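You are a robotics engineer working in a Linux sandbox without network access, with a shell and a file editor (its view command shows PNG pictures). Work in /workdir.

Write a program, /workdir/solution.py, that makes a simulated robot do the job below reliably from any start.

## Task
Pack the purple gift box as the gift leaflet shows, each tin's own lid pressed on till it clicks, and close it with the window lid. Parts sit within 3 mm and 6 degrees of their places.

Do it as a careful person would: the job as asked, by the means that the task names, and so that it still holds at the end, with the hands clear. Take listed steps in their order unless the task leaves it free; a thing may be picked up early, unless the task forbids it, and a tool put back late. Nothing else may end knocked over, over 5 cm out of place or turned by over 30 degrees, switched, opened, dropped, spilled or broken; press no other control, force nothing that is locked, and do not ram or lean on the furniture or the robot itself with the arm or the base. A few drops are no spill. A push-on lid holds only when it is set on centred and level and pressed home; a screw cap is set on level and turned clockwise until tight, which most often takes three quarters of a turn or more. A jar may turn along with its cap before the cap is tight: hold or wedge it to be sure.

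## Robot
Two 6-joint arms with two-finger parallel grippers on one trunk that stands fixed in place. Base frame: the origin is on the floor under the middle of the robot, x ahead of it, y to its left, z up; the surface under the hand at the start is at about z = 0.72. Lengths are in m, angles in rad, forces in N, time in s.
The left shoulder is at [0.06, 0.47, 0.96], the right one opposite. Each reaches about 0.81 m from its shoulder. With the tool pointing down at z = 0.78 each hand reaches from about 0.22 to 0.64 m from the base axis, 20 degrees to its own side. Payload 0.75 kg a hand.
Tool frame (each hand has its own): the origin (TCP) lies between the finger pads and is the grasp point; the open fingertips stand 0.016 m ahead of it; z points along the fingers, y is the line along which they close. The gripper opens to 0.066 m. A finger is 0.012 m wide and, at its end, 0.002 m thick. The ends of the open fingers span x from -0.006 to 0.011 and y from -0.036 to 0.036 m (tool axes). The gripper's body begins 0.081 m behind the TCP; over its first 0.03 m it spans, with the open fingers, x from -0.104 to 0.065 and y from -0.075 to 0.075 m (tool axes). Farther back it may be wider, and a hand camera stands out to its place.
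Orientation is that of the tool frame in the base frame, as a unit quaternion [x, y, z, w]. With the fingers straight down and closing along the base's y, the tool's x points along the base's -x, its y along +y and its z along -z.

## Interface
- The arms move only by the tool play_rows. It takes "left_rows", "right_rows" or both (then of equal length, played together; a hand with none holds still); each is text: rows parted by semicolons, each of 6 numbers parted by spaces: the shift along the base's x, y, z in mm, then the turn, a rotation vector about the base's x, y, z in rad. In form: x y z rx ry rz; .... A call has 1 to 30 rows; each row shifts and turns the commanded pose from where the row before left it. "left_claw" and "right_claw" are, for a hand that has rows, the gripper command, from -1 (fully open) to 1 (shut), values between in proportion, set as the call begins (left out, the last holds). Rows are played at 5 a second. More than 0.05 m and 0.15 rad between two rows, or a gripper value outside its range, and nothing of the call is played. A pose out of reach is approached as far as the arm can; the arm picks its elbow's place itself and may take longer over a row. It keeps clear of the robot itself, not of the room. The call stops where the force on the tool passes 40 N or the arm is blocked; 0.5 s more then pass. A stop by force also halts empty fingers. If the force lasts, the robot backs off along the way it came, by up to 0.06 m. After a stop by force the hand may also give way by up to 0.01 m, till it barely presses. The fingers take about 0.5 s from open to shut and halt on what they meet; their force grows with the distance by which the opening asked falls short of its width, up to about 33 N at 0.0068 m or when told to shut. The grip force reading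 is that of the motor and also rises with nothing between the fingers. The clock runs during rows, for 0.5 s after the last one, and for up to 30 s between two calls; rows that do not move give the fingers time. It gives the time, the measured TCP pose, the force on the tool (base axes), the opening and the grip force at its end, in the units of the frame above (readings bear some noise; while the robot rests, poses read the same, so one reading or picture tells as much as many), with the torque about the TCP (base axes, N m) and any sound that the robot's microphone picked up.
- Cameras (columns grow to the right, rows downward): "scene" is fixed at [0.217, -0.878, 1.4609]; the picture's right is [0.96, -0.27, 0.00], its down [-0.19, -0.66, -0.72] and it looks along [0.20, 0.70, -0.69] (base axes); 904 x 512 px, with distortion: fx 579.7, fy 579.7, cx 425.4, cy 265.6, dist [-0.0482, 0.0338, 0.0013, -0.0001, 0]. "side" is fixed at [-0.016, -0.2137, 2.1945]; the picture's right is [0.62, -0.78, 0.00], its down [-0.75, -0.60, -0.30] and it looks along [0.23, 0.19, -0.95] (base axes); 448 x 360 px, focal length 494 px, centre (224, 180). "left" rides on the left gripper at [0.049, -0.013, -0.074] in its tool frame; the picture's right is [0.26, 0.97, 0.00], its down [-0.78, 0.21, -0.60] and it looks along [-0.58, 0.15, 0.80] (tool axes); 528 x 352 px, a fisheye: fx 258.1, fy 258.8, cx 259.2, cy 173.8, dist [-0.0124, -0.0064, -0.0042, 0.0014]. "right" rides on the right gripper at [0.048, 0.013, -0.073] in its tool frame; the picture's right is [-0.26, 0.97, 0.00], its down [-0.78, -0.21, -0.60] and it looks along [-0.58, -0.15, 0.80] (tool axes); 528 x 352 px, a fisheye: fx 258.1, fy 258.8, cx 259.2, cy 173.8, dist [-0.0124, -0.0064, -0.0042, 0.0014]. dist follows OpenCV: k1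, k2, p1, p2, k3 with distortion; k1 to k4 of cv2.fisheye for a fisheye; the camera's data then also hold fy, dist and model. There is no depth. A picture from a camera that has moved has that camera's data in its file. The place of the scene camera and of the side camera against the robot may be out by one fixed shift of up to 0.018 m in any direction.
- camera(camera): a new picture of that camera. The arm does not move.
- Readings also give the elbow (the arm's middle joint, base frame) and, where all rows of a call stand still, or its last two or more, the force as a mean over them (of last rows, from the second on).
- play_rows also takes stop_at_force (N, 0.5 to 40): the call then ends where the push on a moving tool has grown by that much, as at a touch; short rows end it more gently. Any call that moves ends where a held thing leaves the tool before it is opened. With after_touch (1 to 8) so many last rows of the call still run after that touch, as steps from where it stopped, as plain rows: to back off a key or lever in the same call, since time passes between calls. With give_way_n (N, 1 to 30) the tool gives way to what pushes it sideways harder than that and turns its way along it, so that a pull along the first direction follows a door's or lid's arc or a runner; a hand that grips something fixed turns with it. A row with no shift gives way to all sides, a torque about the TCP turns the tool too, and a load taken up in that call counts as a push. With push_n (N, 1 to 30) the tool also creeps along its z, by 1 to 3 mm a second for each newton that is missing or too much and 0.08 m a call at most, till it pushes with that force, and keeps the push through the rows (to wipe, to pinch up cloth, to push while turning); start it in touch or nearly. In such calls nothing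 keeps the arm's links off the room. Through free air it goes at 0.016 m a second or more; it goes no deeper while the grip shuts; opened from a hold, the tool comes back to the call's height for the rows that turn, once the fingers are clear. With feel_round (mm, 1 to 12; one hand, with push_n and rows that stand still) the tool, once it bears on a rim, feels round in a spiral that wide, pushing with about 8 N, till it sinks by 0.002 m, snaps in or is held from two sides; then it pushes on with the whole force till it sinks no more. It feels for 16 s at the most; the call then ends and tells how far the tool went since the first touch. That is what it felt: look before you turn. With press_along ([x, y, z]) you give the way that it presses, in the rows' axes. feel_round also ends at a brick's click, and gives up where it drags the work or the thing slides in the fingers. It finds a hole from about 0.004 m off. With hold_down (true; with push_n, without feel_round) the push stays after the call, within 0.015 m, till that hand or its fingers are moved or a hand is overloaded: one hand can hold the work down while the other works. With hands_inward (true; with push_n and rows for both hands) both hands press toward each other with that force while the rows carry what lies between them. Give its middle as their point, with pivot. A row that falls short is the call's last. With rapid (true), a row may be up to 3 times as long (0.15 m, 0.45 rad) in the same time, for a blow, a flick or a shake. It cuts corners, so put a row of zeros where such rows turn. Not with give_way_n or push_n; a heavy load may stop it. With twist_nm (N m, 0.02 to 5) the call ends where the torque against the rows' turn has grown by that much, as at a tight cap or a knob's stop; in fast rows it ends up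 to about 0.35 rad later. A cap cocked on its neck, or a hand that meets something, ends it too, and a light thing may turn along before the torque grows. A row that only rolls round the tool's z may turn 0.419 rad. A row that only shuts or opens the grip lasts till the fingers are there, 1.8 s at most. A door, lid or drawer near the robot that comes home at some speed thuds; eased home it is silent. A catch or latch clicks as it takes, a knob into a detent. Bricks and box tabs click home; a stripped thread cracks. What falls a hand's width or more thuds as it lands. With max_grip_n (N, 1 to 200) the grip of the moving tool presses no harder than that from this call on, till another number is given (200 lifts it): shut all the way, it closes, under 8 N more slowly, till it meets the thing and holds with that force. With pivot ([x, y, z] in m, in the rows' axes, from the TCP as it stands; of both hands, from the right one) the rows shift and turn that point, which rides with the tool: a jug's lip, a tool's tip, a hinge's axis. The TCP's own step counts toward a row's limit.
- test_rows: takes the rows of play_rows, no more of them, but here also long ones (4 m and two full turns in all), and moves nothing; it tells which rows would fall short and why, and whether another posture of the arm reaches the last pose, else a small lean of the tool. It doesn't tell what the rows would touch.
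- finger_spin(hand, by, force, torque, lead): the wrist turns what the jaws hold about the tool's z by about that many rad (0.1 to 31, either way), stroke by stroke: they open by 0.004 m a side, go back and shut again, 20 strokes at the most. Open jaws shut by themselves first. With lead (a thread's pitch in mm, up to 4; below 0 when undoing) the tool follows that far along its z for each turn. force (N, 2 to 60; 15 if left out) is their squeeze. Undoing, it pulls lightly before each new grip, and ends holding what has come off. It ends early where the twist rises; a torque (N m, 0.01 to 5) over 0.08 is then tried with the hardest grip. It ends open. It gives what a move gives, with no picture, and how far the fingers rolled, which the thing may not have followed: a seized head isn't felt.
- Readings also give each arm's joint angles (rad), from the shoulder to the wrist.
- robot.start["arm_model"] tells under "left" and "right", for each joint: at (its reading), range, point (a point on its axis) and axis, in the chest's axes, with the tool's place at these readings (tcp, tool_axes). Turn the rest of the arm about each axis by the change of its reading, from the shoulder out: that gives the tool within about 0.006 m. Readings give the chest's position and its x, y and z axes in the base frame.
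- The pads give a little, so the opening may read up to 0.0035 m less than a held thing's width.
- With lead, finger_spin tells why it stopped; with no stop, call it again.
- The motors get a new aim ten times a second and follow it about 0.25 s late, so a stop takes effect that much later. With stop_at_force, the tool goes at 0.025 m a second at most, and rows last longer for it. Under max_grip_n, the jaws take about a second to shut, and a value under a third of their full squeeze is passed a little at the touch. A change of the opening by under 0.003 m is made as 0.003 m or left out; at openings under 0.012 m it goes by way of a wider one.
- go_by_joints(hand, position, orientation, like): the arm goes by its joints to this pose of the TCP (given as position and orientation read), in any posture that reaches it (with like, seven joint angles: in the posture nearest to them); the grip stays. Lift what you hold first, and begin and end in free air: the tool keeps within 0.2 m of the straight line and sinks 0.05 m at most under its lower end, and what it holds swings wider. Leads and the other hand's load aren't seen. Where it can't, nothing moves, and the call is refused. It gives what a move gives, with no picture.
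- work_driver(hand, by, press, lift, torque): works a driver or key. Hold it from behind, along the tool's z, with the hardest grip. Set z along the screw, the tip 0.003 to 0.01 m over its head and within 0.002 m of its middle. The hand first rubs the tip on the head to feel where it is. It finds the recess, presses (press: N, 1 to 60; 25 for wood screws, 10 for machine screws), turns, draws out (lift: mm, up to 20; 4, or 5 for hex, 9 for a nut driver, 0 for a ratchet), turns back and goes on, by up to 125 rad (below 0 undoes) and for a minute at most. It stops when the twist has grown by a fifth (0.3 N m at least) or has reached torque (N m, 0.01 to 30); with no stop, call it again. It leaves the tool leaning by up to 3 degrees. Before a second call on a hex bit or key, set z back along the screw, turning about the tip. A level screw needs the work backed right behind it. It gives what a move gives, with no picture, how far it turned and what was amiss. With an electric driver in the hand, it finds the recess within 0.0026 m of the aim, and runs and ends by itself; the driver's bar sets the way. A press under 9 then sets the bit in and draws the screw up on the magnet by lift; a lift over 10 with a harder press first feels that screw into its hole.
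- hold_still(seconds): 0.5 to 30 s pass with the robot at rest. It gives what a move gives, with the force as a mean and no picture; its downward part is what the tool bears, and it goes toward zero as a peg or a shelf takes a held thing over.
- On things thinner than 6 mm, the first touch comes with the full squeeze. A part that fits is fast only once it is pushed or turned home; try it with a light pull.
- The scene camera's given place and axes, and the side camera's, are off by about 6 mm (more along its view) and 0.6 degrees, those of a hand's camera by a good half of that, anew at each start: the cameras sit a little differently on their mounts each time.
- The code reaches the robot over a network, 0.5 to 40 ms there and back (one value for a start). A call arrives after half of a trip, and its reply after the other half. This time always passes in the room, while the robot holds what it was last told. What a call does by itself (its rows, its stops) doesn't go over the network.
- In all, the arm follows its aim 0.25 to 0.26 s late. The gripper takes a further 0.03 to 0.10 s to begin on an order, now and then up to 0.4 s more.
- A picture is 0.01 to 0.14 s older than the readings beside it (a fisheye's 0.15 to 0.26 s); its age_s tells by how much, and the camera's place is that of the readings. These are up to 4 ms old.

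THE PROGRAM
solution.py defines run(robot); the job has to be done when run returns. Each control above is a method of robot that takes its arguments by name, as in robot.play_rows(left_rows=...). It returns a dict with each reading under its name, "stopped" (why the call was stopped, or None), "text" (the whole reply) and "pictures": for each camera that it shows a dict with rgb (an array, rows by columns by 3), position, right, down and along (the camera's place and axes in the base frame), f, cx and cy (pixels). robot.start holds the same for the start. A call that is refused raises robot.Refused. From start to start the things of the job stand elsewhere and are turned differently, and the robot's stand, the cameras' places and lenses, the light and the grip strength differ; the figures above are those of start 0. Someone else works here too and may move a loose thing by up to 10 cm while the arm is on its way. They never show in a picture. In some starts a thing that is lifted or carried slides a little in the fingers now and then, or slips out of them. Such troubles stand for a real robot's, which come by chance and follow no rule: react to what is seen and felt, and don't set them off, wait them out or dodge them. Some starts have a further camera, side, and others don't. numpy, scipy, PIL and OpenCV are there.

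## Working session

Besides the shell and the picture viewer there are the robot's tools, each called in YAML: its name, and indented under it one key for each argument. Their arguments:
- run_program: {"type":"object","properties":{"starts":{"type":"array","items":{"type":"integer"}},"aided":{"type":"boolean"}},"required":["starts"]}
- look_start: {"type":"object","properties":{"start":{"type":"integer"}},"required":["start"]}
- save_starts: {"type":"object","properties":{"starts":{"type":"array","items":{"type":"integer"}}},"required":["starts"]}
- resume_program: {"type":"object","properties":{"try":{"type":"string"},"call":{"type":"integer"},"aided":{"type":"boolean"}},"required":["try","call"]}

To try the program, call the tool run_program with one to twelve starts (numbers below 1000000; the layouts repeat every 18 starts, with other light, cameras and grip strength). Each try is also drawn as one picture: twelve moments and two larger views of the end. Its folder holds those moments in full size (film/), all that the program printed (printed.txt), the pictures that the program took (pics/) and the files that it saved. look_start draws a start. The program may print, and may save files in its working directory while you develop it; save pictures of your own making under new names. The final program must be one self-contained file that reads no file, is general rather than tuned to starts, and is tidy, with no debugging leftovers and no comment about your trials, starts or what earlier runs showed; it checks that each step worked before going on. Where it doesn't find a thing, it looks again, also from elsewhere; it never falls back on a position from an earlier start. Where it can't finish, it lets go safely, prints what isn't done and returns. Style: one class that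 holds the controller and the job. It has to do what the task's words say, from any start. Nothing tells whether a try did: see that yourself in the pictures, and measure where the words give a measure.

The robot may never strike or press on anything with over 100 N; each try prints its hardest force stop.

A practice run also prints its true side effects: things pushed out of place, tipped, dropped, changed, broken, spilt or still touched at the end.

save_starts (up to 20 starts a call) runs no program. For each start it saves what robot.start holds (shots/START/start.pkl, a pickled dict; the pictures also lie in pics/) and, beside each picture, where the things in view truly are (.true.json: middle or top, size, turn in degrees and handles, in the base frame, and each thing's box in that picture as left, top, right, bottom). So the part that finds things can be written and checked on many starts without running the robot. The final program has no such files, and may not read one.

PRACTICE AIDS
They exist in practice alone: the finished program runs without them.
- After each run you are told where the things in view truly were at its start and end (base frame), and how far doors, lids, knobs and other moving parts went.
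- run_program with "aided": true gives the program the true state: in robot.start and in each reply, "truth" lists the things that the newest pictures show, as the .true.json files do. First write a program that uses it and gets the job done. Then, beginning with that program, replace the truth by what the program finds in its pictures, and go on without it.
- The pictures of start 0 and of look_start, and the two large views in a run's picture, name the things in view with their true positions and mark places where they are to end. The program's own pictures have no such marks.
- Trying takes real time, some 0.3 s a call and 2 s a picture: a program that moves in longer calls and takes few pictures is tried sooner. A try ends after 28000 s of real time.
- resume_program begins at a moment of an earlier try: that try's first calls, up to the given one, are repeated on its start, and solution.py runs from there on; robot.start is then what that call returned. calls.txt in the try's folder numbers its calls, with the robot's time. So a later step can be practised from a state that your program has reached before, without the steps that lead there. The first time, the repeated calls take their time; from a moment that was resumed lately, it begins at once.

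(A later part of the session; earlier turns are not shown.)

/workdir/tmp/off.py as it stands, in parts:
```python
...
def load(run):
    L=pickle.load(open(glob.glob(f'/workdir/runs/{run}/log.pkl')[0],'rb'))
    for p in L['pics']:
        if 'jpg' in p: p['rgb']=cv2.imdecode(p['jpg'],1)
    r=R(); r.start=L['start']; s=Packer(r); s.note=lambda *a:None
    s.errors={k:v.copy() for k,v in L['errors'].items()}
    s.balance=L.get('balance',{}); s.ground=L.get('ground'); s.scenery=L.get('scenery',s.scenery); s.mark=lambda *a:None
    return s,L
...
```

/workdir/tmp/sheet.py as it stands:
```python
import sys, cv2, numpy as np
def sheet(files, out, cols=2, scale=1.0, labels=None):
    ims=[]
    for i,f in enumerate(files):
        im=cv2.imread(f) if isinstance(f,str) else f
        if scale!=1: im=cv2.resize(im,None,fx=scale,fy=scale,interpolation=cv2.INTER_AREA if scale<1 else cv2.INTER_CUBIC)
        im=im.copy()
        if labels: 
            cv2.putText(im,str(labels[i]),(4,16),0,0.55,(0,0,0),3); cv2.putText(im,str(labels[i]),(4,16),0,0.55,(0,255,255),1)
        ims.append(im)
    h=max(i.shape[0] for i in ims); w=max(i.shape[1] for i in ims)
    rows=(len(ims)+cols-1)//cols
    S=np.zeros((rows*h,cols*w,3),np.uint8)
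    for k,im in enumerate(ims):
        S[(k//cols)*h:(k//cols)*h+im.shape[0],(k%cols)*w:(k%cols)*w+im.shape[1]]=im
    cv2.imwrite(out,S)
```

```bash
cd /workdir/tmp && grep -n -i "orange\|MISHAP" ../runs/019_start22/log.txt | cut -c1-220 | head -30; cat > g3.py <<'E'
from off import *
import sys
for run in sys.argv[1:]:
    s,L=load(run); prev={}
    print(run, s.links['right']['lengths'])
    for i,p in enumerate(L['pics']):
        for t in p['truth'] or []:
            c=np.array(t['centre'])
            if t['name'] in prev and np.linalg.norm(c[:2]-prev[t['name']][:2])>0.02 and not p['load']:
                print(i,p['clock'],p['tag'],t['name'],(prev[t['name']]*1000).round(),(c*1000).round(),t.get('tilt'))
            prev[t['name']]=c
E
python3 g3.py 019_start22 019_start19
```

```text
75:[122] located orange melt [ 708. -188.  739.] 0.55
385:[538] plan orange melt 2.11 right yaw 0.41 lean 0.55 [ 475. -225.  726.] [9.0, 9.0, np.float64(2.18), np.float64(2.18), np.float64(2.18), np.float64(2.11), np.float64(2.11), np.float64(2.11)]
388:[544] MISHAP the right arm stopped: out of reach
391:[552] plan orange melt 2.13 right yaw 1.01 lean 0.55 [ 325. -210.  720.] [9.0, 9.0, np.float64(2.2), np.float64(2.2), np.float64(2.2), np.float64(2.13), np.float64(2.13), np.float64(2.13)]
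392:[557] MISHAP the right arm stopped: out of reach
395:[564] plan orange melt 2.13 right yaw 1.01 lean 0.55 [ 325. -210.  720.] [9.0, 9.0, np.float64(2.2), np.float64(2.2), np.float64(2.2), np.float64(2.13), np.float64(2.13), np.float64(2.13)]
396:[569] MISHAP the right arm stopped: out of reach
399:[576] plan orange melt 2.13 right yaw 1.01 lean 0.55 [ 325. -210.  720.] [9.0, 9.0, np.float64(2.2), np.float64(2.2), np.float64(2.2), np.float64(2.13), np.float64(2.13), np.float64(2.13)]
400:[581] MISHAP the right arm stopped: out of reach
403:[587] plan orange melt 2.13 right yaw 1.01 lean 0.55 [ 325. -210.  720.] [9.0, 9.0, np.float64(2.2), np.float64(2.2), np.float64(2.2), np.float64(2.13), np.float64(2.13), np.float64(2.13)]
404:[592] MISHAP the right arm stopped: out of reach
407:[600] plan orange melt 2.13 right yaw 1.01 lean 0.55 [ 325. -210.  720.] [9.0, 9.0, np.float64(2.2), np.float64(2.2), np.float64(2.2), np.float64(2.13), np.float64(2.13), np.float64(2.13)]
408:[605] MISHAP the right arm stopped: out of reach
411:[611] plan orange melt 2.13 right yaw 1.01 lean 0.55 [ 325. -210.  720.] [9.0, 9.0, np.float64(2.2), np.float64(2.2), np.float64(2.2), np.float64(2.14), np.float64(2.13), np.float64(2.13)]
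412:[616] MISHAP the right arm stopped: out of reach
019_start22 [0.31 0.3  0.2 ]
0 1.5 survey<persist red tea light cup [357. 384. 734.] [369. 287. 734.] 0
0 1.5 survey<persist tea light refill [438. 358. 740.] [438. 287. 740.] 0
0 1.5 survey<persist red tea light cup [369. 287. 734.] [369. 216. 734.] 0
0 1.5 survey<persist tea light refill [438. 287. 740.] [438. 216. 740.] 0
0 1.5 survey<persist red tea light cup [369. 216. 734.] [345. 109. 733.] 14
0 1.5 survey<persist tea light refill [438. 216. 740.] [458. 130. 740.] 0
1 3.3 survey<persist red tea light cup [345. 109. 733.] [357. 384. 734.] 0
1 3.3 survey<persist tea light refill [458. 130. 740.] [438. 358. 740.] 0
1 3.3 survey<persist red tea light cup [357. 384. 734.] [369. 287. 734.] 0
1 3.3 survey<persist tea light refill [438. 358. 740.] [438. 287. 740.] 0
1 3.3 survey<persist red tea light cup [369. 287. 734.] [369. 216. 734.] 0
1 3.3 survey<persist tea light refill [438. 287. 740.] [438. 216. 740.] 0
1 3.3 survey<persist red tea light cup [369. 216. 734.] [345. 109. 733.] 14
1 3.3 survey<persist tea light refill [438. 216. 740.] [458. 130. 740.] 0
2 3.3 find_box<survey red tea light cup [345. 109. 733.] [357. 384. 734.] 0
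2 3.3 find_box<survey tea light refill [458. 130. 740.] [438. 358. 740.] 0
2 3.3 find_box<survey red tea light cup [357. 384. 734.] [369. 287. 734.] 0
2 3.3 find_box<survey tea light refill [438. 358. 740.] [438. 287. 740.] 0
2 3.3 find_box<survey red tea light cup [369. 287. 734.] [369. 216. 734.] 0
2 3.3 find_box<survey tea light refill [438. 287. 740.] [438. 216. 740.] 0
2 3.3 find_box<survey red tea light cup [369. 216. 734.] [345. 109. 733.] 14
2 3.3 find_box<survey tea light refill [438. 216. 740.] [458. 130. 740.] 0
3 8.3 sight_box<find_box red tea light cup [345. 109. 733.] [357. 384. 734.] 0
3 8.3 sight_box<find_box tea light refill [458. 130. 740.] [438. 358. 740.] 0
3 8.3 sight_box<find_box red tea light cup [357. 384. 734.] [369. 287. 734.] 0
3 8.3 sight_box<find_box tea light refill [438. 358. 740.] [438. 287. 740.] 0
3 8.3 sight_box<find_box red tea light cup [369. 287. 734.] [369. 216. 734.] 0
3 8.3 sight_box<find_box tea light refill [438. 287. 740.] [438. 216. 740.] 0
3 8.3 sight_box<find_box red tea light cup [369. 216. 734.] [345. 109. 733.] 14
3 8.3 sight_box<find_box tea light refill [438. 216. 740.] [458. 130. 740.] 0
4 17.3 sight_box<calibrate red tea light cup [345. 109. 733.] [357. 384. 734.] 0
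4 17.3 sight_box<calibrate tea light refill [458. 130. 740.] [438. 358. 740.] 0
4 17.3 sight_box<calibrate red tea light cup [357. 384. 734.] [369. 287. 734.] 0
4 17.3 sight_box<calibrate tea light refill [438. 358. 740.] [438. 287. 740.] 0
4 17.3 sight_box<calibrate red tea light cup [369. 287. 734.] [369. 216. 734.] 0
4 17.3 sight_box<calibrate tea light refill [438. 287. 740.] [438. 216. 740.] 0
4 17.3 sight_box<calibrate red tea light cup [369. 216. 734.] [345. 109. 733.] 14
4 17.3 sight_box<calibrate tea light refill [438. 216. 740.] [458. 130. 740.] 0
5 25.0 sight_box<calibrate red tea light cup [345. 109. 733.] [357. 384. 734.] 0
5 25.0 sight_box<calibrate tea light refill [458. 130. 740.] [438. 358. 740.] 0
5 25.0 sight_box<calibrate red tea light cup [357. 384. 734.] [369. 287. 734.] 0
5 25.0 sight_box<calibrate tea light refill [438. 358. 740.] [438. 287. 740.] 0
5 25.0 sight_box<calibrate red tea light cup [369. 287. 734.] [369. 216. 734.] 0
5 25.0 sight_box<calibrate tea light refill [438. 287. 740.] [438. 216. 740.] 0
5 25.0 sight_box<calibrate red tea light cup [369. 216. 734.] [345. 109. 733.] 14
5 25.0 sight_box<calibrate tea light refill [438. 216. 740.] [458. 130. 740.] 0
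6 31.5 sight_box<calibrate red tea light cup [345. 109. 733.] [357. 384. 734.] 0
6 31.5 sight_box<calibrate tea light refill [458. 130. 740.] [438. 358. 740.] 0
6 31.5 sight_box<calibrate red tea light cup [357. 384. 734.] [369. 287. 734.] 0
6 31.5 sight_box<calibrate tea light refill [438. 358. 740.] [438. 287. 740.] 0
6 31.5 sight_box<calibrate red tea light cup [369. 287. 734.] [369. 216. 734.] 0
6 31.5 sight_box<calibrate tea light refill [438. 287. 740.] [438. 216. 740.] 0
6 31.5 sight_box<calibrate red tea light cup [369. 216. 734.] [345. 109. 733.] 14
6 31.5 sight_box<calibrate tea light refill [438. 216. 740.] [458. 130. 740.] 0
7 34.2 sight_box<calibrate red tea light cup [345. 109. 733.] [357. 384. 734.] 0
7 34.2 sight_box<calibrate tea light refill [458. 130. 740.] [438. 358. 740.] 0
7 34.2 sight_box<calibrate red tea light cup [357. 384. 734.] [369. 287. 734.] 0
7 34.2 sight_box<calibrate tea light refill [438. 358. 740.] [438. 287. 740.] 0
7 34.2 sight_box<calibrate red tea light cup [369. 287. 734.] [369. 216. 734.] 0
7 34.2 sight_box<calibrate tea light refill [438. 287. 740.] [438. 216. 740.] 0
7 34.2 sight_box<calibrate red tea light cup [369. 216. 734.] [345. 109. 733.] 14
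7 34.2 sight_box<calibrate tea light refill [438. 216. 740.] [458. 130. 740.] 0
8 38.9 sight_box<calibrate red tea light cup [345. 109. 733.] [357. 384. 734.] 0
8 38.9 sight_box<calibrate tea light refill [458. 130. 740.] [438. 358. 740.] 0
8 38.9 sight_box<calibrate red tea light cup [357. 384. 734.] [369. 287. 734.] 0
8 38.9 sight_box<calibrate tea light refill [438. 358. 740.] [438. 287. 740.] 0
8 38.9 sight_box<calibrate red tea light cup [369. 287. 734.] [369. 216. 734.] 0
8 38.9 sight_box<calibrate tea light refill [438. 287. 740.] [438. 216. 740.] 0
8 38.9 sight_box<calibrate red tea light cup [369. 216. 734.] [345. 109. 733.] 14
8 38.9 sight_box<calibrate tea light refill [438. 216. 740.] [458. 130. 740.] 0
9 43.0 scan<survey red tea light cup [345. 109. 733.] [357. 384. 734.] 0
9 43.0 scan<survey tea light refill [458. 130. 740.] [438. 358. 740.] 0
9 43.0 scan<survey red tea light cup [357. 384. 734.] [369. 287. 734.] 0
9 43.0 scan<survey tea light refill [438. 358. 740.] [438. 287. 740.] 0
9 43.0 scan<survey red tea light cup [369. 287. 734.] [369. 216. 734.] 0
9 43.0 scan<survey tea light refill [438. 287. 740.] [438. 216. 740.] 0
9 43.0 scan<survey red tea light cup [369. 216. 734.] [345. 109. 733.] 14
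9 43.0 scan<survey tea light refill [438. 216. 740.] [458. 130. 740.] 0
10 44.7 scan<survey red tea light cup [345. 109. 733.] [357. 384. 734.] 0
10 44.7 scan<survey tea light refill [458. 130. 740.] [438. 358. 740.] 0
10 44.7 scan<survey red tea light cup [357. 384. 734.] [369. 287. 734.] 0
10 44.7 scan<survey tea light refill [438. 358. 740.] [438. 287. 740.] 0
10 44.7 scan<survey red tea light cup [369. 287. 734.] [369. 216. 734.] 0
10 44.7 scan<survey tea light refill [438. 287. 740.] [438. 216. 740.] 0
10 44.7 scan<survey red tea light cup [369. 216. 734.] [345. 109. 733.] 14
10 44.7 scan<survey tea light refill [438. 216. 740.] [458. 130. 740.] 0
11 46.1 scan<survey red tea light cup [345. 109. 733.] [357. 384. 734.] 0
11 46.1 scan<survey tea light refill [458. 130. 740.] [438. 358. 740.] 0
11 46.1 scan<survey red tea light cup [357. 384. 734.] [369. 287. 734.] 0
11 46.1 scan<survey tea light refill [438. 358. 740.] [438. 287. 740.] 0
11 46.1 scan<survey red tea light cup [369. 287. 734.] [369. 216. 734.] 0
11 46.1 scan<survey tea light refill [438. 287. 740.] [438. 216. 740.] 0
11 46.1 scan<survey red tea light cup [369. 216. 734.] [345. 109. 733.] 14
11 46.1 scan<survey tea light refill [438. 216. 740.] [458. 130. 740.] 0
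12 48.2 scan<survey red tea light cup [345. 109. 733.] [357. 384. 734.] 0
12 48.2 scan<survey tea light refill [458. 130. 740.] [438. 358. 740.] 0
12 48.2 scan<survey red tea light cup [357. 384. 734.] [369. 287. 734.] 0
12 48.2 scan<survey tea light refill [438. 358. 740.] [438. 287. 740.] 0
12 48.2 scan<survey red tea light cup [369. 287. 734.] [369. 216. 734.] 0
12 48.2 scan<survey tea light refill [438. 287. 740.] [438. 216. 740.] 0
12 48.2 scan<survey red tea light cup [369. 216. 734.] [345. 109. 733.] 14
12 48.2 scan<survey tea light refill [438. 216. 740.] [458. 130. 740.] 0
13 50.4 scan<survey red tea light cup [345. 109. 733.] [357. 384. 734.] 0
13 50.4 scan<survey tea light refill [458. 130. 740.] [438. 358. 740.] 0
13 50.4 scan<survey red tea light cup [357. 384. 734.] [369. 287. 734.] 0
13 50.4 scan<survey tea light refill [438. 358. 740.] [438. 287. 740.] 0
13 50.4 scan<survey red tea light cup [369. 287. 734.] [369. 216. 734.] 0
13 50.4 scan<survey tea light refill [438. 287. 740.] [438. 216. 740.] 0
13 50.4 scan<survey red tea light cup [369. 216. 734.] [345. 109. 733.] 14
13 50.4 scan<survey tea light refill [438. 216. 740.] [458. 130. 740.] 0
14 52.0 scan<survey red tea light cup [345. 109. 733.] [357. 384. 734.] 0
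14 52.0 scan<survey tea light refill [458. 130. 740.] [438. 358. 740.] 0
14 52.0 scan<survey red tea light cup [357. 384. 734.] [369. 287. 734.] 0
14 52.0 scan<survey tea light refill [438. 358. 740.] [438. 287. 740.] 0
14 52.0 scan<survey red tea light cup [369. 287. 734.] [369. 216. 734.] 0
14 52.0 scan<survey tea light refill [438. 287. 740.] [438. 216. 740.] 0
14 52.0 scan<survey red tea light cup [369. 216. 734.] [345. 109. 733.] 14
14 52.0 scan<survey tea light refill [438. 216. 740.] [458. 130. 740.] 0
15 53.9 scan<survey red tea light cup [345. 109. 733.] [357. 384. 734.] 0
15 53.9 scan<survey tea light refill [458. 130. 740.] [438. 358. 740.] 0
15 53.9 scan<survey red tea light cup [357. 384. 734.] [369. 287. 734.] 0
15 53.9 scan<survey tea light refill [438. 358. 740.] [438. 287. 740.] 0
15 53.9 scan<survey red tea light cup [369. 287. 734.] [369. 216. 734.] 0
15 53.9 scan<survey tea light refill [438. 287. 740.] [438. 216. 740.] 0
15 53.9 scan<survey red tea light cup [369. 216. 734.] [345. 109. 733.] 14
15 53.9 scan<survey tea light refill [438. 216. 740.] [458. 130. 740.] 0
16 55.3 scan<survey red tea light cup [345. 109. 733.] [357. 384. 734.] 0
16 55.3 scan<survey tea light refill [458. 130. 740.] [438. 358. 740.] 0
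16 55.3 scan<survey red tea light cup [357. 384. 734.] [369. 287. 734.] 0
16 55.3 scan<survey tea light refill [438. 358. 740.] [438. 287. 740.] 0
16 55.3 scan<survey red tea light cup [369. 287. 734.] [369. 216. 734.] 0
16 55.3 scan<survey tea light refill [438. 287. 740.] [438. 216. 740.] 0
16 55.3 scan<survey red tea light cup [369. 216. 734.] [345. 109. 733.] 14
16 55.3 scan<survey tea light refill [438. 216. 740.] [458. 130. 740.] 0
17 57.3 scan<survey red tea light cup [345. 109. 733.] [357. 384. 734.] 0
17 57.3 scan<survey tea light refill [458. 130. 740.] [438. 358. 740.] 0
17 57.3 scan<survey red tea light cup [357. 384. 734.] [369. 287. 734.] 0
17 57.3 scan<survey tea light refill [438. 358. 740.] [438. 287. 740.] 0
17 57.3 scan<survey red tea light cup [369. 287. 734.] [369. 216. 734.] 0
17 57.3 scan<survey tea light refill [438. 287. 740.] [438. 216. 740.] 0
17 57.3 scan<survey red tea light cup [369. 216. 734.] [345. 109. 733.] 14
17 57.3 scan<survey tea light refill [438. 216. 740.] [458. 130. 740.] 0
18 59.1 scan<survey red tea light cup [345. 109. 733.] [357. 384. 734.] 0
18 59.1 scan<survey tea light refill [458. 130. 740.] [438. 358. 740.] 0
18 59.1 scan<survey red tea light cup [357. 384. 734.] [369. 287. 734.] 0
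18 59.1 scan<survey tea light refill [438. 358. 740.] [438. 287. 740.] 0
18 59.1 scan<survey red tea light cup [369. 287. 734.] [369. 216. 734.] 0
18 59.1 scan<survey tea light refill [438. 287. 740.] [438. 216. 740.] 0
18 59.1 scan<survey red tea light cup [369. 216. 734.] [345. 109. 733.] 14
18 59.1 scan<survey tea light refill [438. 216. 740.] [458. 130. 740.] 0
19 60.8 scan<survey red tea light cup [345. 109. 733.] [357. 384. 734.] 0
19 60.8 scan<survey tea light refill [458. 130. 740.] [438. 358. 740.] 0
19 60.8 scan<survey red tea light cup [357. 384. 734.] [369. 287. 734.] 0
19 60.8 scan<survey tea light refill [438. 358. 740.] [438. 287. 740.] 0
19 60.8 scan<survey red tea light cup [369. 287. 734.] [369. 216. 734.] 0
19 60.8 scan<survey tea light refill [438. 287. 740.] [438. 216. 740.] 0
19 60.8 scan<survey red tea light cup [369. 216. 734.] [345. 109. 733.] 14
19 60.8 scan<survey tea light refill [438. 216. 740.] [458. 130. 740.] 0
20 62.4 scan<survey red tea light cup [345. 109. 733.] [357. 384. 734.] 0
20 62.4 scan<survey tea light refill [458. 130. 740.] [438. 358. 740.] 0
20 62.4 scan<survey red tea light cup [357. 384. 734.] [369. 287. 734.] 0
20 62.4 scan<survey tea light refill [438. 358. 740.] [438. 287. 740.] 0
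20 62.4 scan<survey red tea light cup [369. 287. 734.] [369. 216. 734.] 0
20 62.4 scan<survey tea light refill [438. 287. 740.] [438. 216. 740.] 0
20 62.4 scan<survey red tea light cup [369. 216. 734.] [345. 109. 733.] 14
20 62.4 scan<survey tea light refill [438. 216. 740.] [458. 130. 740.] 0
21 68.9 sight_box<revisit_box red tea light cup [345. 109. 733.] [357. 384. 734.] 0
21 68.9 sight_box<revisit_box tea light refill [458. 130. 740.] [438. 358. 740.] 0
21 68.9 sight_box<revisit_box red tea light cup [357. 384. 734.] [369. 287. 734.] 0
21 68.9 sight_box<revisit_box tea light refill [438. 358. 740.] [438. 287. 740.] 0
21 68.9 sight_box<revisit_box red tea light cup [369. 287. 734.] [369. 216. 734.] 0
21 68.9 sight_box<revisit_box tea light refill [438. 287. 740.] [438. 216. 740.] 0
21 68.9 sight_box<revisit_box red tea light cup [369. 216. 734.] [345. 109. 733.] 14
21 68.9 sight_box<revisit_box tea light refill [438. 216. 740.] [458. 130. 740.] 0
< truncated lines 191-1339 >
...[313. -65. 733.] [316. -14. 733.] 0
135 742.1 check_seat<insert tea light refill [313. -64. 742.] [316. -14. 742.] 0
135 742.1 check_seat<insert red tea light cup [316. -14. 733.] [319.  37. 733.] 0
135 742.1 check_seat<insert tea light refill [316. -14. 742.] [319.  37. 742.] 0
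135 742.1 check_seat<insert red tea light cup [319.  37. 733.] [322.  88. 733.] 0
135 742.1 check_seat<insert tea light refill [319.  37. 742.] [322.  87. 742.] 0
136 745.2 check_seat<insert red tea light cup [322.  88. 733.] [313. -65. 733.] 0
136 745.2 check_seat<insert tea light refill [322.  87. 742.] [313. -64. 742.] 0
136 745.2 check_seat<insert red tea light cup [313. -65. 733.] [316. -14. 733.] 0
136 745.2 check_seat<insert tea light refill [313. -64. 742.] [316. -14. 742.] 0
136 745.2 check_seat<insert red tea light cup [316. -14. 733.] [319.  37. 733.] 0
136 745.2 check_seat<insert tea light refill [316. -14. 742.] [319.  37. 742.] 0
136 745.2 check_seat<insert red tea light cup [319.  37. 733.] [322.  88. 733.] 0
136 745.2 check_seat<insert tea light refill [319.  37. 742.] [322.  87. 742.] 0
137 749.6 take<pack red tea light cup [322.  88. 733.] [313. -65. 733.] 0
137 749.6 take<pack tea light refill [322.  87. 742.] [313. -64. 742.] 0
137 749.6 take<pack red tea light cup [313. -65. 733.] [316. -14. 733.] 0
137 749.6 take<pack tea light refill [313. -64. 742.] [316. -14. 742.] 0
137 749.6 take<pack red tea light cup [316. -14. 733.] [319.  37. 733.] 0
137 749.6 take<pack tea light refill [316. -14. 742.] [319.  37. 742.] 0
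137 749.6 take<pack red tea light cup [319.  37. 733.] [322.  88. 733.] 0
137 749.6 take<pack tea light refill [319.  37. 742.] [322.  87. 742.] 0
142 775.0 check_seat<insert red tea light cup [322.  88. 733.] [313. -65. 733.] 0
142 775.0 check_seat<insert tea light refill [322.  87. 742.] [313. -64. 742.] 0
142 775.0 check_seat<insert red tea light cup [313. -65. 733.] [316. -14. 733.] 0
142 775.0 check_seat<insert tea light refill [313. -64. 742.] [316. -14. 742.] 0
142 775.0 check_seat<insert red tea light cup [316. -14. 733.] [319.  37. 733.] 0
142 775.0 check_seat<insert tea light refill [316. -14. 742.] [319.  37. 742.] 0
142 775.0 check_seat<insert red tea light cup [319.  37. 733.] [322.  88. 733.] 0
142 775.0 check_seat<insert tea light refill [319.  37. 742.] [322.  87. 742.] 0
143 778.1 check_seat<insert red tea light cup [322.  88. 733.] [313. -65. 733.] 0
143 778.1 check_seat<insert tea light refill [322.  87. 742.] [313. -64. 742.] 0
143 778.1 check_seat<insert red tea light cup [313. -65. 733.] [316. -14. 733.] 0
143 778.1 check_seat<insert tea light refill [313. -64. 742.] [316. -14. 742.] 0
143 778.1 check_seat<insert red tea light cup [316. -14. 733.] [319.  37. 733.] 0
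143 778.1 check_seat<insert tea light refill [316. -14. 742.] [319.  37. 742.] 0
143 778.1 check_seat<insert red tea light cup [319.  37. 733.] [322.  88. 733.] 0
143 778.1 check_seat<insert tea light refill [319.  37. 742.] [322.  87. 742.] 0
144 781.8 take<pack red tea light cup [322.  88. 733.] [313. -65. 733.] 0
144 781.8 take<pack tea light refill [322.  87. 742.] [313. -64. 742.] 0
144 781.8 take<pack red tea light cup [313. -65. 733.] [316. -14. 733.] 0
144 781.8 take<pack tea light refill [313. -64. 742.] [316. -14. 742.] 0
144 781.8 take<pack red tea light cup [316. -14. 733.] [319.  37. 733.] 0
144 781.8 take<pack tea light refill [316. -14. 742.] [319.  37. 742.] 0
144 781.8 take<pack red tea light cup [319.  37. 733.] [322.  88. 733.] 0
144 781.8 take<pack tea light refill [319.  37. 742.] [322.  87. 742.] 0
149 821.9 sight_box<revisit_box red tea light cup [323.  89. 733.] [313. -64. 733.] 0
149 821.9 sight_box<revisit_box tea light refill [322.  88. 742.] [313. -63. 742.] 0
149 821.9 sight_box<revisit_box red tea light cup [313. -64. 733.] [317. -13. 733.] 0
149 821.9 sight_box<revisit_box tea light refill [313. -63. 742.] [316. -14. 742.] 0
149 821.9 sight_box<revisit_box red tea light cup [317. -13. 733.] [320.  38. 733.] 0
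149 821.9 sight_box<revisit_box tea light refill [316. -14. 742.] [319.  38. 742.] 0
149 821.9 sight_box<revisit_box red tea light cup [320.  38. 733.] [323.  89. 733.] 0
149 821.9 sight_box<revisit_box tea light refill [319.  38. 742.] [322.  88. 742.] 0
150 826.6 take<pack red tea light cup [323.  89. 733.] [313. -64. 733.] 0
150 826.6 take<pack tea light refill [322.  88. 742.] [313. -63. 742.] 0
150 826.6 take<pack red tea light cup [313. -64. 733.] [317. -13. 733.] 0
150 826.6 take<pack tea light refill [313. -63. 742.] [316. -14. 742.] 0
150 826.6 take<pack red tea light cup [317. -13. 733.] [320.  38. 733.] 0
150 826.6 take<pack tea light refill [316. -14. 742.] [319.  38. 742.] 0
150 826.6 take<pack red tea light cup [320.  38. 733.] [323.  89. 733.] 0
150 826.6 take<pack tea light refill [319.  38. 742.] [322.  88. 742.] 0
154 849.6 check_seat<insert red tea light cup [322.  89. 733.] [313. -64. 733.] 0
154 849.6 check_seat<insert tea light refill [322.  88. 742.] [313. -63. 742.] 0
154 849.6 check_seat<insert red tea light cup [313. -64. 733.] [317. -13. 733.] 0
154 849.6 check_seat<insert tea light refill [313. -63. 742.] [316. -14. 742.] 0
154 849.6 check_seat<insert red tea light cup [317. -13. 733.] [320.  38. 733.] 0
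154 849.6 check_seat<insert tea light refill [316. -14. 742.] [319.  38. 742.] 0
154 849.6 check_seat<insert red tea light cup [320.  38. 733.] [322.  89. 733.] 0
154 849.6 check_seat<insert tea light refill [319.  38. 742.] [322.  88. 742.] 0
155 852.7 check_seat<insert red tea light cup [322.  89. 733.] [313. -64. 733.] 0
155 852.7 check_seat<insert tea light refill [322.  88. 742.] [313. -63. 742.] 0
155 852.7 check_seat<insert red tea light cup [313. -64. 733.] [317. -13. 733.] 0
155 852.7 check_seat<insert tea light refill [313. -63. 742.] [316. -14. 742.] 0
155 852.7 check_seat<insert red tea light cup [317. -13. 733.] [320.  38. 733.] 0
155 852.7 check_seat<insert tea light refill [316. -14. 742.] [319.  38. 742.] 0
155 852.7 check_seat<insert red tea light cup [320.  38. 733.] [322.  89. 733.] 0
155 852.7 check_seat<insert tea light refill [319.  38. 742.] [322.  88. 742.] 0
156 866.2 press<pack red tea light cup [322.  89. 733.] [313. -64. 733.] 0
156 866.2 press<pack tea light refill [322.  88. 742.] [313. -63. 742.] 0
156 866.2 press<pack red tea light cup [313. -64. 733.] [317. -13. 733.] 0
156 866.2 press<pack tea light refill [313. -63. 742.] [316. -14. 742.] 0
156 866.2 press<pack red tea light cup [317. -13. 733.] [320.  38. 733.] 0
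156 866.2 press<pack tea light refill [316. -14. 742.] [319.  38. 742.] 0
156 866.2 press<pack red tea light cup [320.  38. 733.] [322.  89. 733.] 0
156 866.2 press<pack tea light refill [319.  38. 742.] [322.  88. 742.] 0
157 885.4 take<pack red tea light cup [322.  89. 733.] [314. -65. 733.] 0
157 885.4 take<pack tea light refill [322.  88. 742.] [313. -64. 742.] 0
157 885.4 take<pack red tea light cup [314. -65. 733.] [317. -14. 733.] 0
157 885.4 take<pack tea light refill [313. -64. 742.] [317. -14. 742.] 0
157 885.4 take<pack red tea light cup [317. -14. 733.] [320.  37. 733.] 0
157 885.4 take<pack tea light refill [317. -14. 742.] [320.  37. 742.] 0
157 885.4 take<pack red tea light cup [320.  37. 733.] [323.  88. 733.] 0
157 885.4 take<pack tea light refill [320.  37. 742.] [323.  88. 742.] 0
161 911.5 check_seat<insert red tea light cup [321.  89. 733.] [312. -64. 733.] 0
161 911.5 check_seat<insert tea light refill [321.  88. 742.] [312. -63. 742.] 0
161 911.5 check_seat<insert red tea light cup [312. -64. 733.] [316. -13. 733.] 0
161 911.5 check_seat<insert tea light refill [312. -63. 742.] [315. -13. 742.] 0
161 911.5 check_seat<insert red tea light cup [316. -13. 733.] [318.  38. 733.] 0
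161 911.5 check_seat<insert tea light refill [315. -13. 742.] [318.  38. 742.] 0
161 911.5 check_seat<insert red tea light cup [318.  38. 733.] [321.  89. 733.] 0
161 911.5 check_seat<insert tea light refill [318.  38. 742.] [321.  88. 742.] 0
162 914.5 check_seat<insert red tea light cup [321.  89. 733.] [312. -64. 733.] 0
162 914.5 check_seat<insert tea light refill [321.  88. 742.] [312. -63. 742.] 0
162 914.5 check_seat<insert red tea light cup [312. -64. 733.] [316. -13. 733.] 0
162 914.5 check_seat<insert tea light refill [312. -63. 742.] [315. -13. 742.] 0
162 914.5 check_seat<insert red tea light cup [316. -13. 733.] [318.  38. 733.] 0
162 914.5 check_seat<insert tea light refill [315. -13. 742.] [318.  38. 742.] 0
162 914.5 check_seat<insert red tea light cup [318.  38. 733.] [321.  89. 733.] 0
162 914.5 check_seat<insert tea light refill [318.  38. 742.] [321.  88. 742.] 0
163 919.0 press<pack red tea light cup [321.  89. 733.] [312. -64. 733.] 0
163 919.0 press<pack tea light refill [321.  88. 742.] [312. -63. 742.] 0
163 919.0 press<pack red tea light cup [312. -64. 733.] [316. -13. 733.] 0
163 919.0 press<pack tea light refill [312. -63. 742.] [315. -13. 742.] 0
163 919.0 press<pack red tea light cup [316. -13. 733.] [318.  38. 733.] 0
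163 919.0 press<pack tea light refill [315. -13. 742.] [318.  38. 742.] 0
163 919.0 press<pack red tea light cup [318.  38. 733.] [321.  89. 733.] 0
163 919.0 press<pack tea light refill [318.  38. 742.] [321.  88. 742.] 0
164 932.9 take<pack red tea light cup [321.  89. 733.] [313. -63. 733.] 0
164 932.9 take<pack tea light refill [321.  88. 742.] [312. -63. 742.] 0
164 932.9 take<pack red tea light cup [313. -63. 733.] [316. -13. 733.] 0
164 932.9 take<pack tea light refill [312. -63. 742.] [316. -13. 742.] 0
164 932.9 take<pack red tea light cup [316. -13. 733.] [319.  39. 733.] 0
164 932.9 take<pack tea light refill [316. -13. 742.] [318.  38. 742.] 0
164 932.9 take<pack red tea light cup [319.  39. 733.] [321.  89. 733.] 0
164 932.9 take<pack tea light refill [318.  38. 742.] [321.  89. 742.] 0
168 955.0 check_seat<insert red tea light cup [321.  89. 733.] [312. -64. 733.] 0
168 955.0 check_seat<insert tea light refill [321.  89. 742.] [312. -63. 742.] 0
168 955.0 check_seat<insert red tea light cup [312. -64. 733.] [316. -13. 733.] 0
168 955.0 check_seat<insert tea light refill [312. -63. 742.] [315. -13. 742.] 0
168 955.0 check_seat<insert red tea light cup [316. -13. 733.] [319.  38. 733.] 0
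168 955.0 check_seat<insert tea light refill [315. -13. 742.] [318.  38. 742.] 0
168 955.0 check_seat<insert red tea light cup [319.  38. 733.] [321.  89. 733.] 0
168 955.0 check_seat<insert tea light refill [318.  38. 742.] [321.  89. 742.] 0
169 958.1 check_seat<insert red tea light cup [321.  89. 733.] [312. -64. 733.] 0
169 958.1 check_seat<insert tea light refill [321.  89. 742.] [312. -63. 742.] 0
169 958.1 check_seat<insert red tea light cup [312. -64. 733.] [316. -13. 733.] 0
169 958.1 check_seat<insert tea light refill [312. -63. 742.] [315. -13. 742.] 0
169 958.1 check_seat<insert red tea light cup [316. -13. 733.] [319.  38. 733.] 0
169 958.1 check_seat<insert tea light refill [315. -13. 742.] [318.  38. 742.] 0
169 958.1 check_seat<insert red tea light cup [319.  38. 733.] [321.  89. 733.] 0
169 958.1 check_seat<insert tea light refill [318.  38. 742.] [321.  89. 742.] 0
170 962.5 press<pack red tea light cup [321.  89. 733.] [312. -64. 733.] 0
170 962.5 press<pack tea light refill [321.  89. 742.] [312. -63. 742.] 0
170 962.5 press<pack red tea light cup [312. -64. 733.] [316. -13. 733.] 0
170 962.5 press<pack tea light refill [312. -63. 742.] [315. -13. 742.] 0
170 962.5 press<pack red tea light cup [316. -13. 733.] [319.  38. 733.] 0
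170 962.5 press<pack tea light refill [315. -13. 742.] [318.  38. 742.] 0
170 962.5 press<pack red tea light cup [319.  38. 733.] [321.  89. 733.] 0
170 962.5 press<pack tea light refill [318.  38. 742.] [321.  89. 742.] 0
171 975.5 inspect<persist red tea light cup [321.  89. 733.] [314. -61. 733.] 0
171 975.5 inspect<persist tea light refill [321.  89. 742.] [314. -61. 742.] 0
171 975.5 inspect<persist red tea light cup [314. -61. 733.] [317. -10. 733.] 0
171 975.5 inspect<persist tea light refill [314. -61. 742.] [317. -11. 742.] 0
171 975.5 inspect<persist red tea light cup [317. -10. 733.] [320.  41. 733.] 0
171 975.5 inspect<persist tea light refill [317. -11. 742.] [320.  41. 742.] 0
171 975.5 inspect<persist red tea light cup [320.  41. 733.] [323.  92. 733.] 0
171 975.5 inspect<persist tea light refill [320.  41. 742.] [323.  91. 742.] 0
172 984.9 inspect<persist red tea light cup [323.  92. 733.] [314. -61. 733.] 0
172 984.9 inspect<persist tea light refill [323.  91. 742.] [314. -61. 742.] 0
172 984.9 inspect<persist red tea light cup [314. -61. 733.] [317. -10. 733.] 0
172 984.9 inspect<persist tea light refill [314. -61. 742.] [317. -11. 742.] 0
172 984.9 inspect<persist red tea light cup [317. -10. 733.] [320.  41. 733.] 0
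172 984.9 inspect<persist tea light refill [317. -11. 742.] [320.  41. 742.] 0
172 984.9 inspect<persist red tea light cup [320.  41. 733.] [323.  92. 733.] 0
172 984.9 inspect<persist tea light refill [320.  41. 742.] [323.  91. 742.] 0
173 998.7 sight_cover<close red tea light cup [323.  92. 733.] [314. -61. 733.] 0
173 998.7 sight_cover<close tea light refill [323.  91. 742.] [314. -61. 742.] 0
173 998.7 sight_cover<close red tea light cup [314. -61. 733.] [317. -10. 733.] 0
173 998.7 sight_cover<close tea light refill [314. -61. 742.] [317. -11. 742.] 0
173 998.7 sight_cover<close red tea light cup [317. -10. 733.] [320.  41. 733.] 0
173 998.7 sight_cover<close tea light refill [317. -11. 742.] [320.  41. 742.] 0
173 998.7 sight_cover<close red tea light cup [320.  41. 733.] [323.  92. 733.] 0
173 998.7 sight_cover<close tea light refill [320.  41. 742.] [323.  91. 742.] 0
174 1004.5 take_cover<close red tea light cup [323.  92. 733.] [314. -61. 733.] 0
174 1004.5 take_cover<close tea light refill [323.  91. 742.] [314. -61. 742.] 0
174 1004.5 take_cover<close red tea light cup [314. -61. 733.] [317. -10. 733.] 0
174 1004.5 take_cover<close tea light refill [314. -61. 742.] [317. -11. 742.] 0
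174 1004.5 take_cover<close red tea light cup [317. -10. 733.] [320.  41. 733.] 0
174 1004.5 take_cover<close tea light refill [317. -11. 742.] [320.  41. 742.] 0
174 1004.5 take_cover<close red tea light cup [320.  41. 733.] [323.  92. 733.] 0
174 1004.5 take_cover<close tea light refill [320.  41. 742.] [323.  91. 742.] 0
180 1051.0 sight_cover<close red tea light cup [323.  92. 733.] [315. -61. 733.] 0
180 1051.0 sight_cover<close tea light refill [323.  91. 742.] [315. -60. 742.] 0
180 1051.0 sight_cover<close red tea light cup [315. -61. 733.] [318. -10. 733.] 0
180 1051.0 sight_cover<close tea light refill [315. -60. 742.] [318. -10. 742.] 0
180 1051.0 sight_cover<close red tea light cup [318. -10. 733.] [321.  41. 733.] 0
180 1051.0 sight_cover<close tea light refill [318. -10. 742.] [320.  41. 742.] 0
180 1051.0 sight_cover<close red tea light cup [321.  41. 733.] [323.  92. 733.] 0
180 1051.0 sight_cover<close tea light refill [320.  41. 742.] [323.  91. 742.] 0
```

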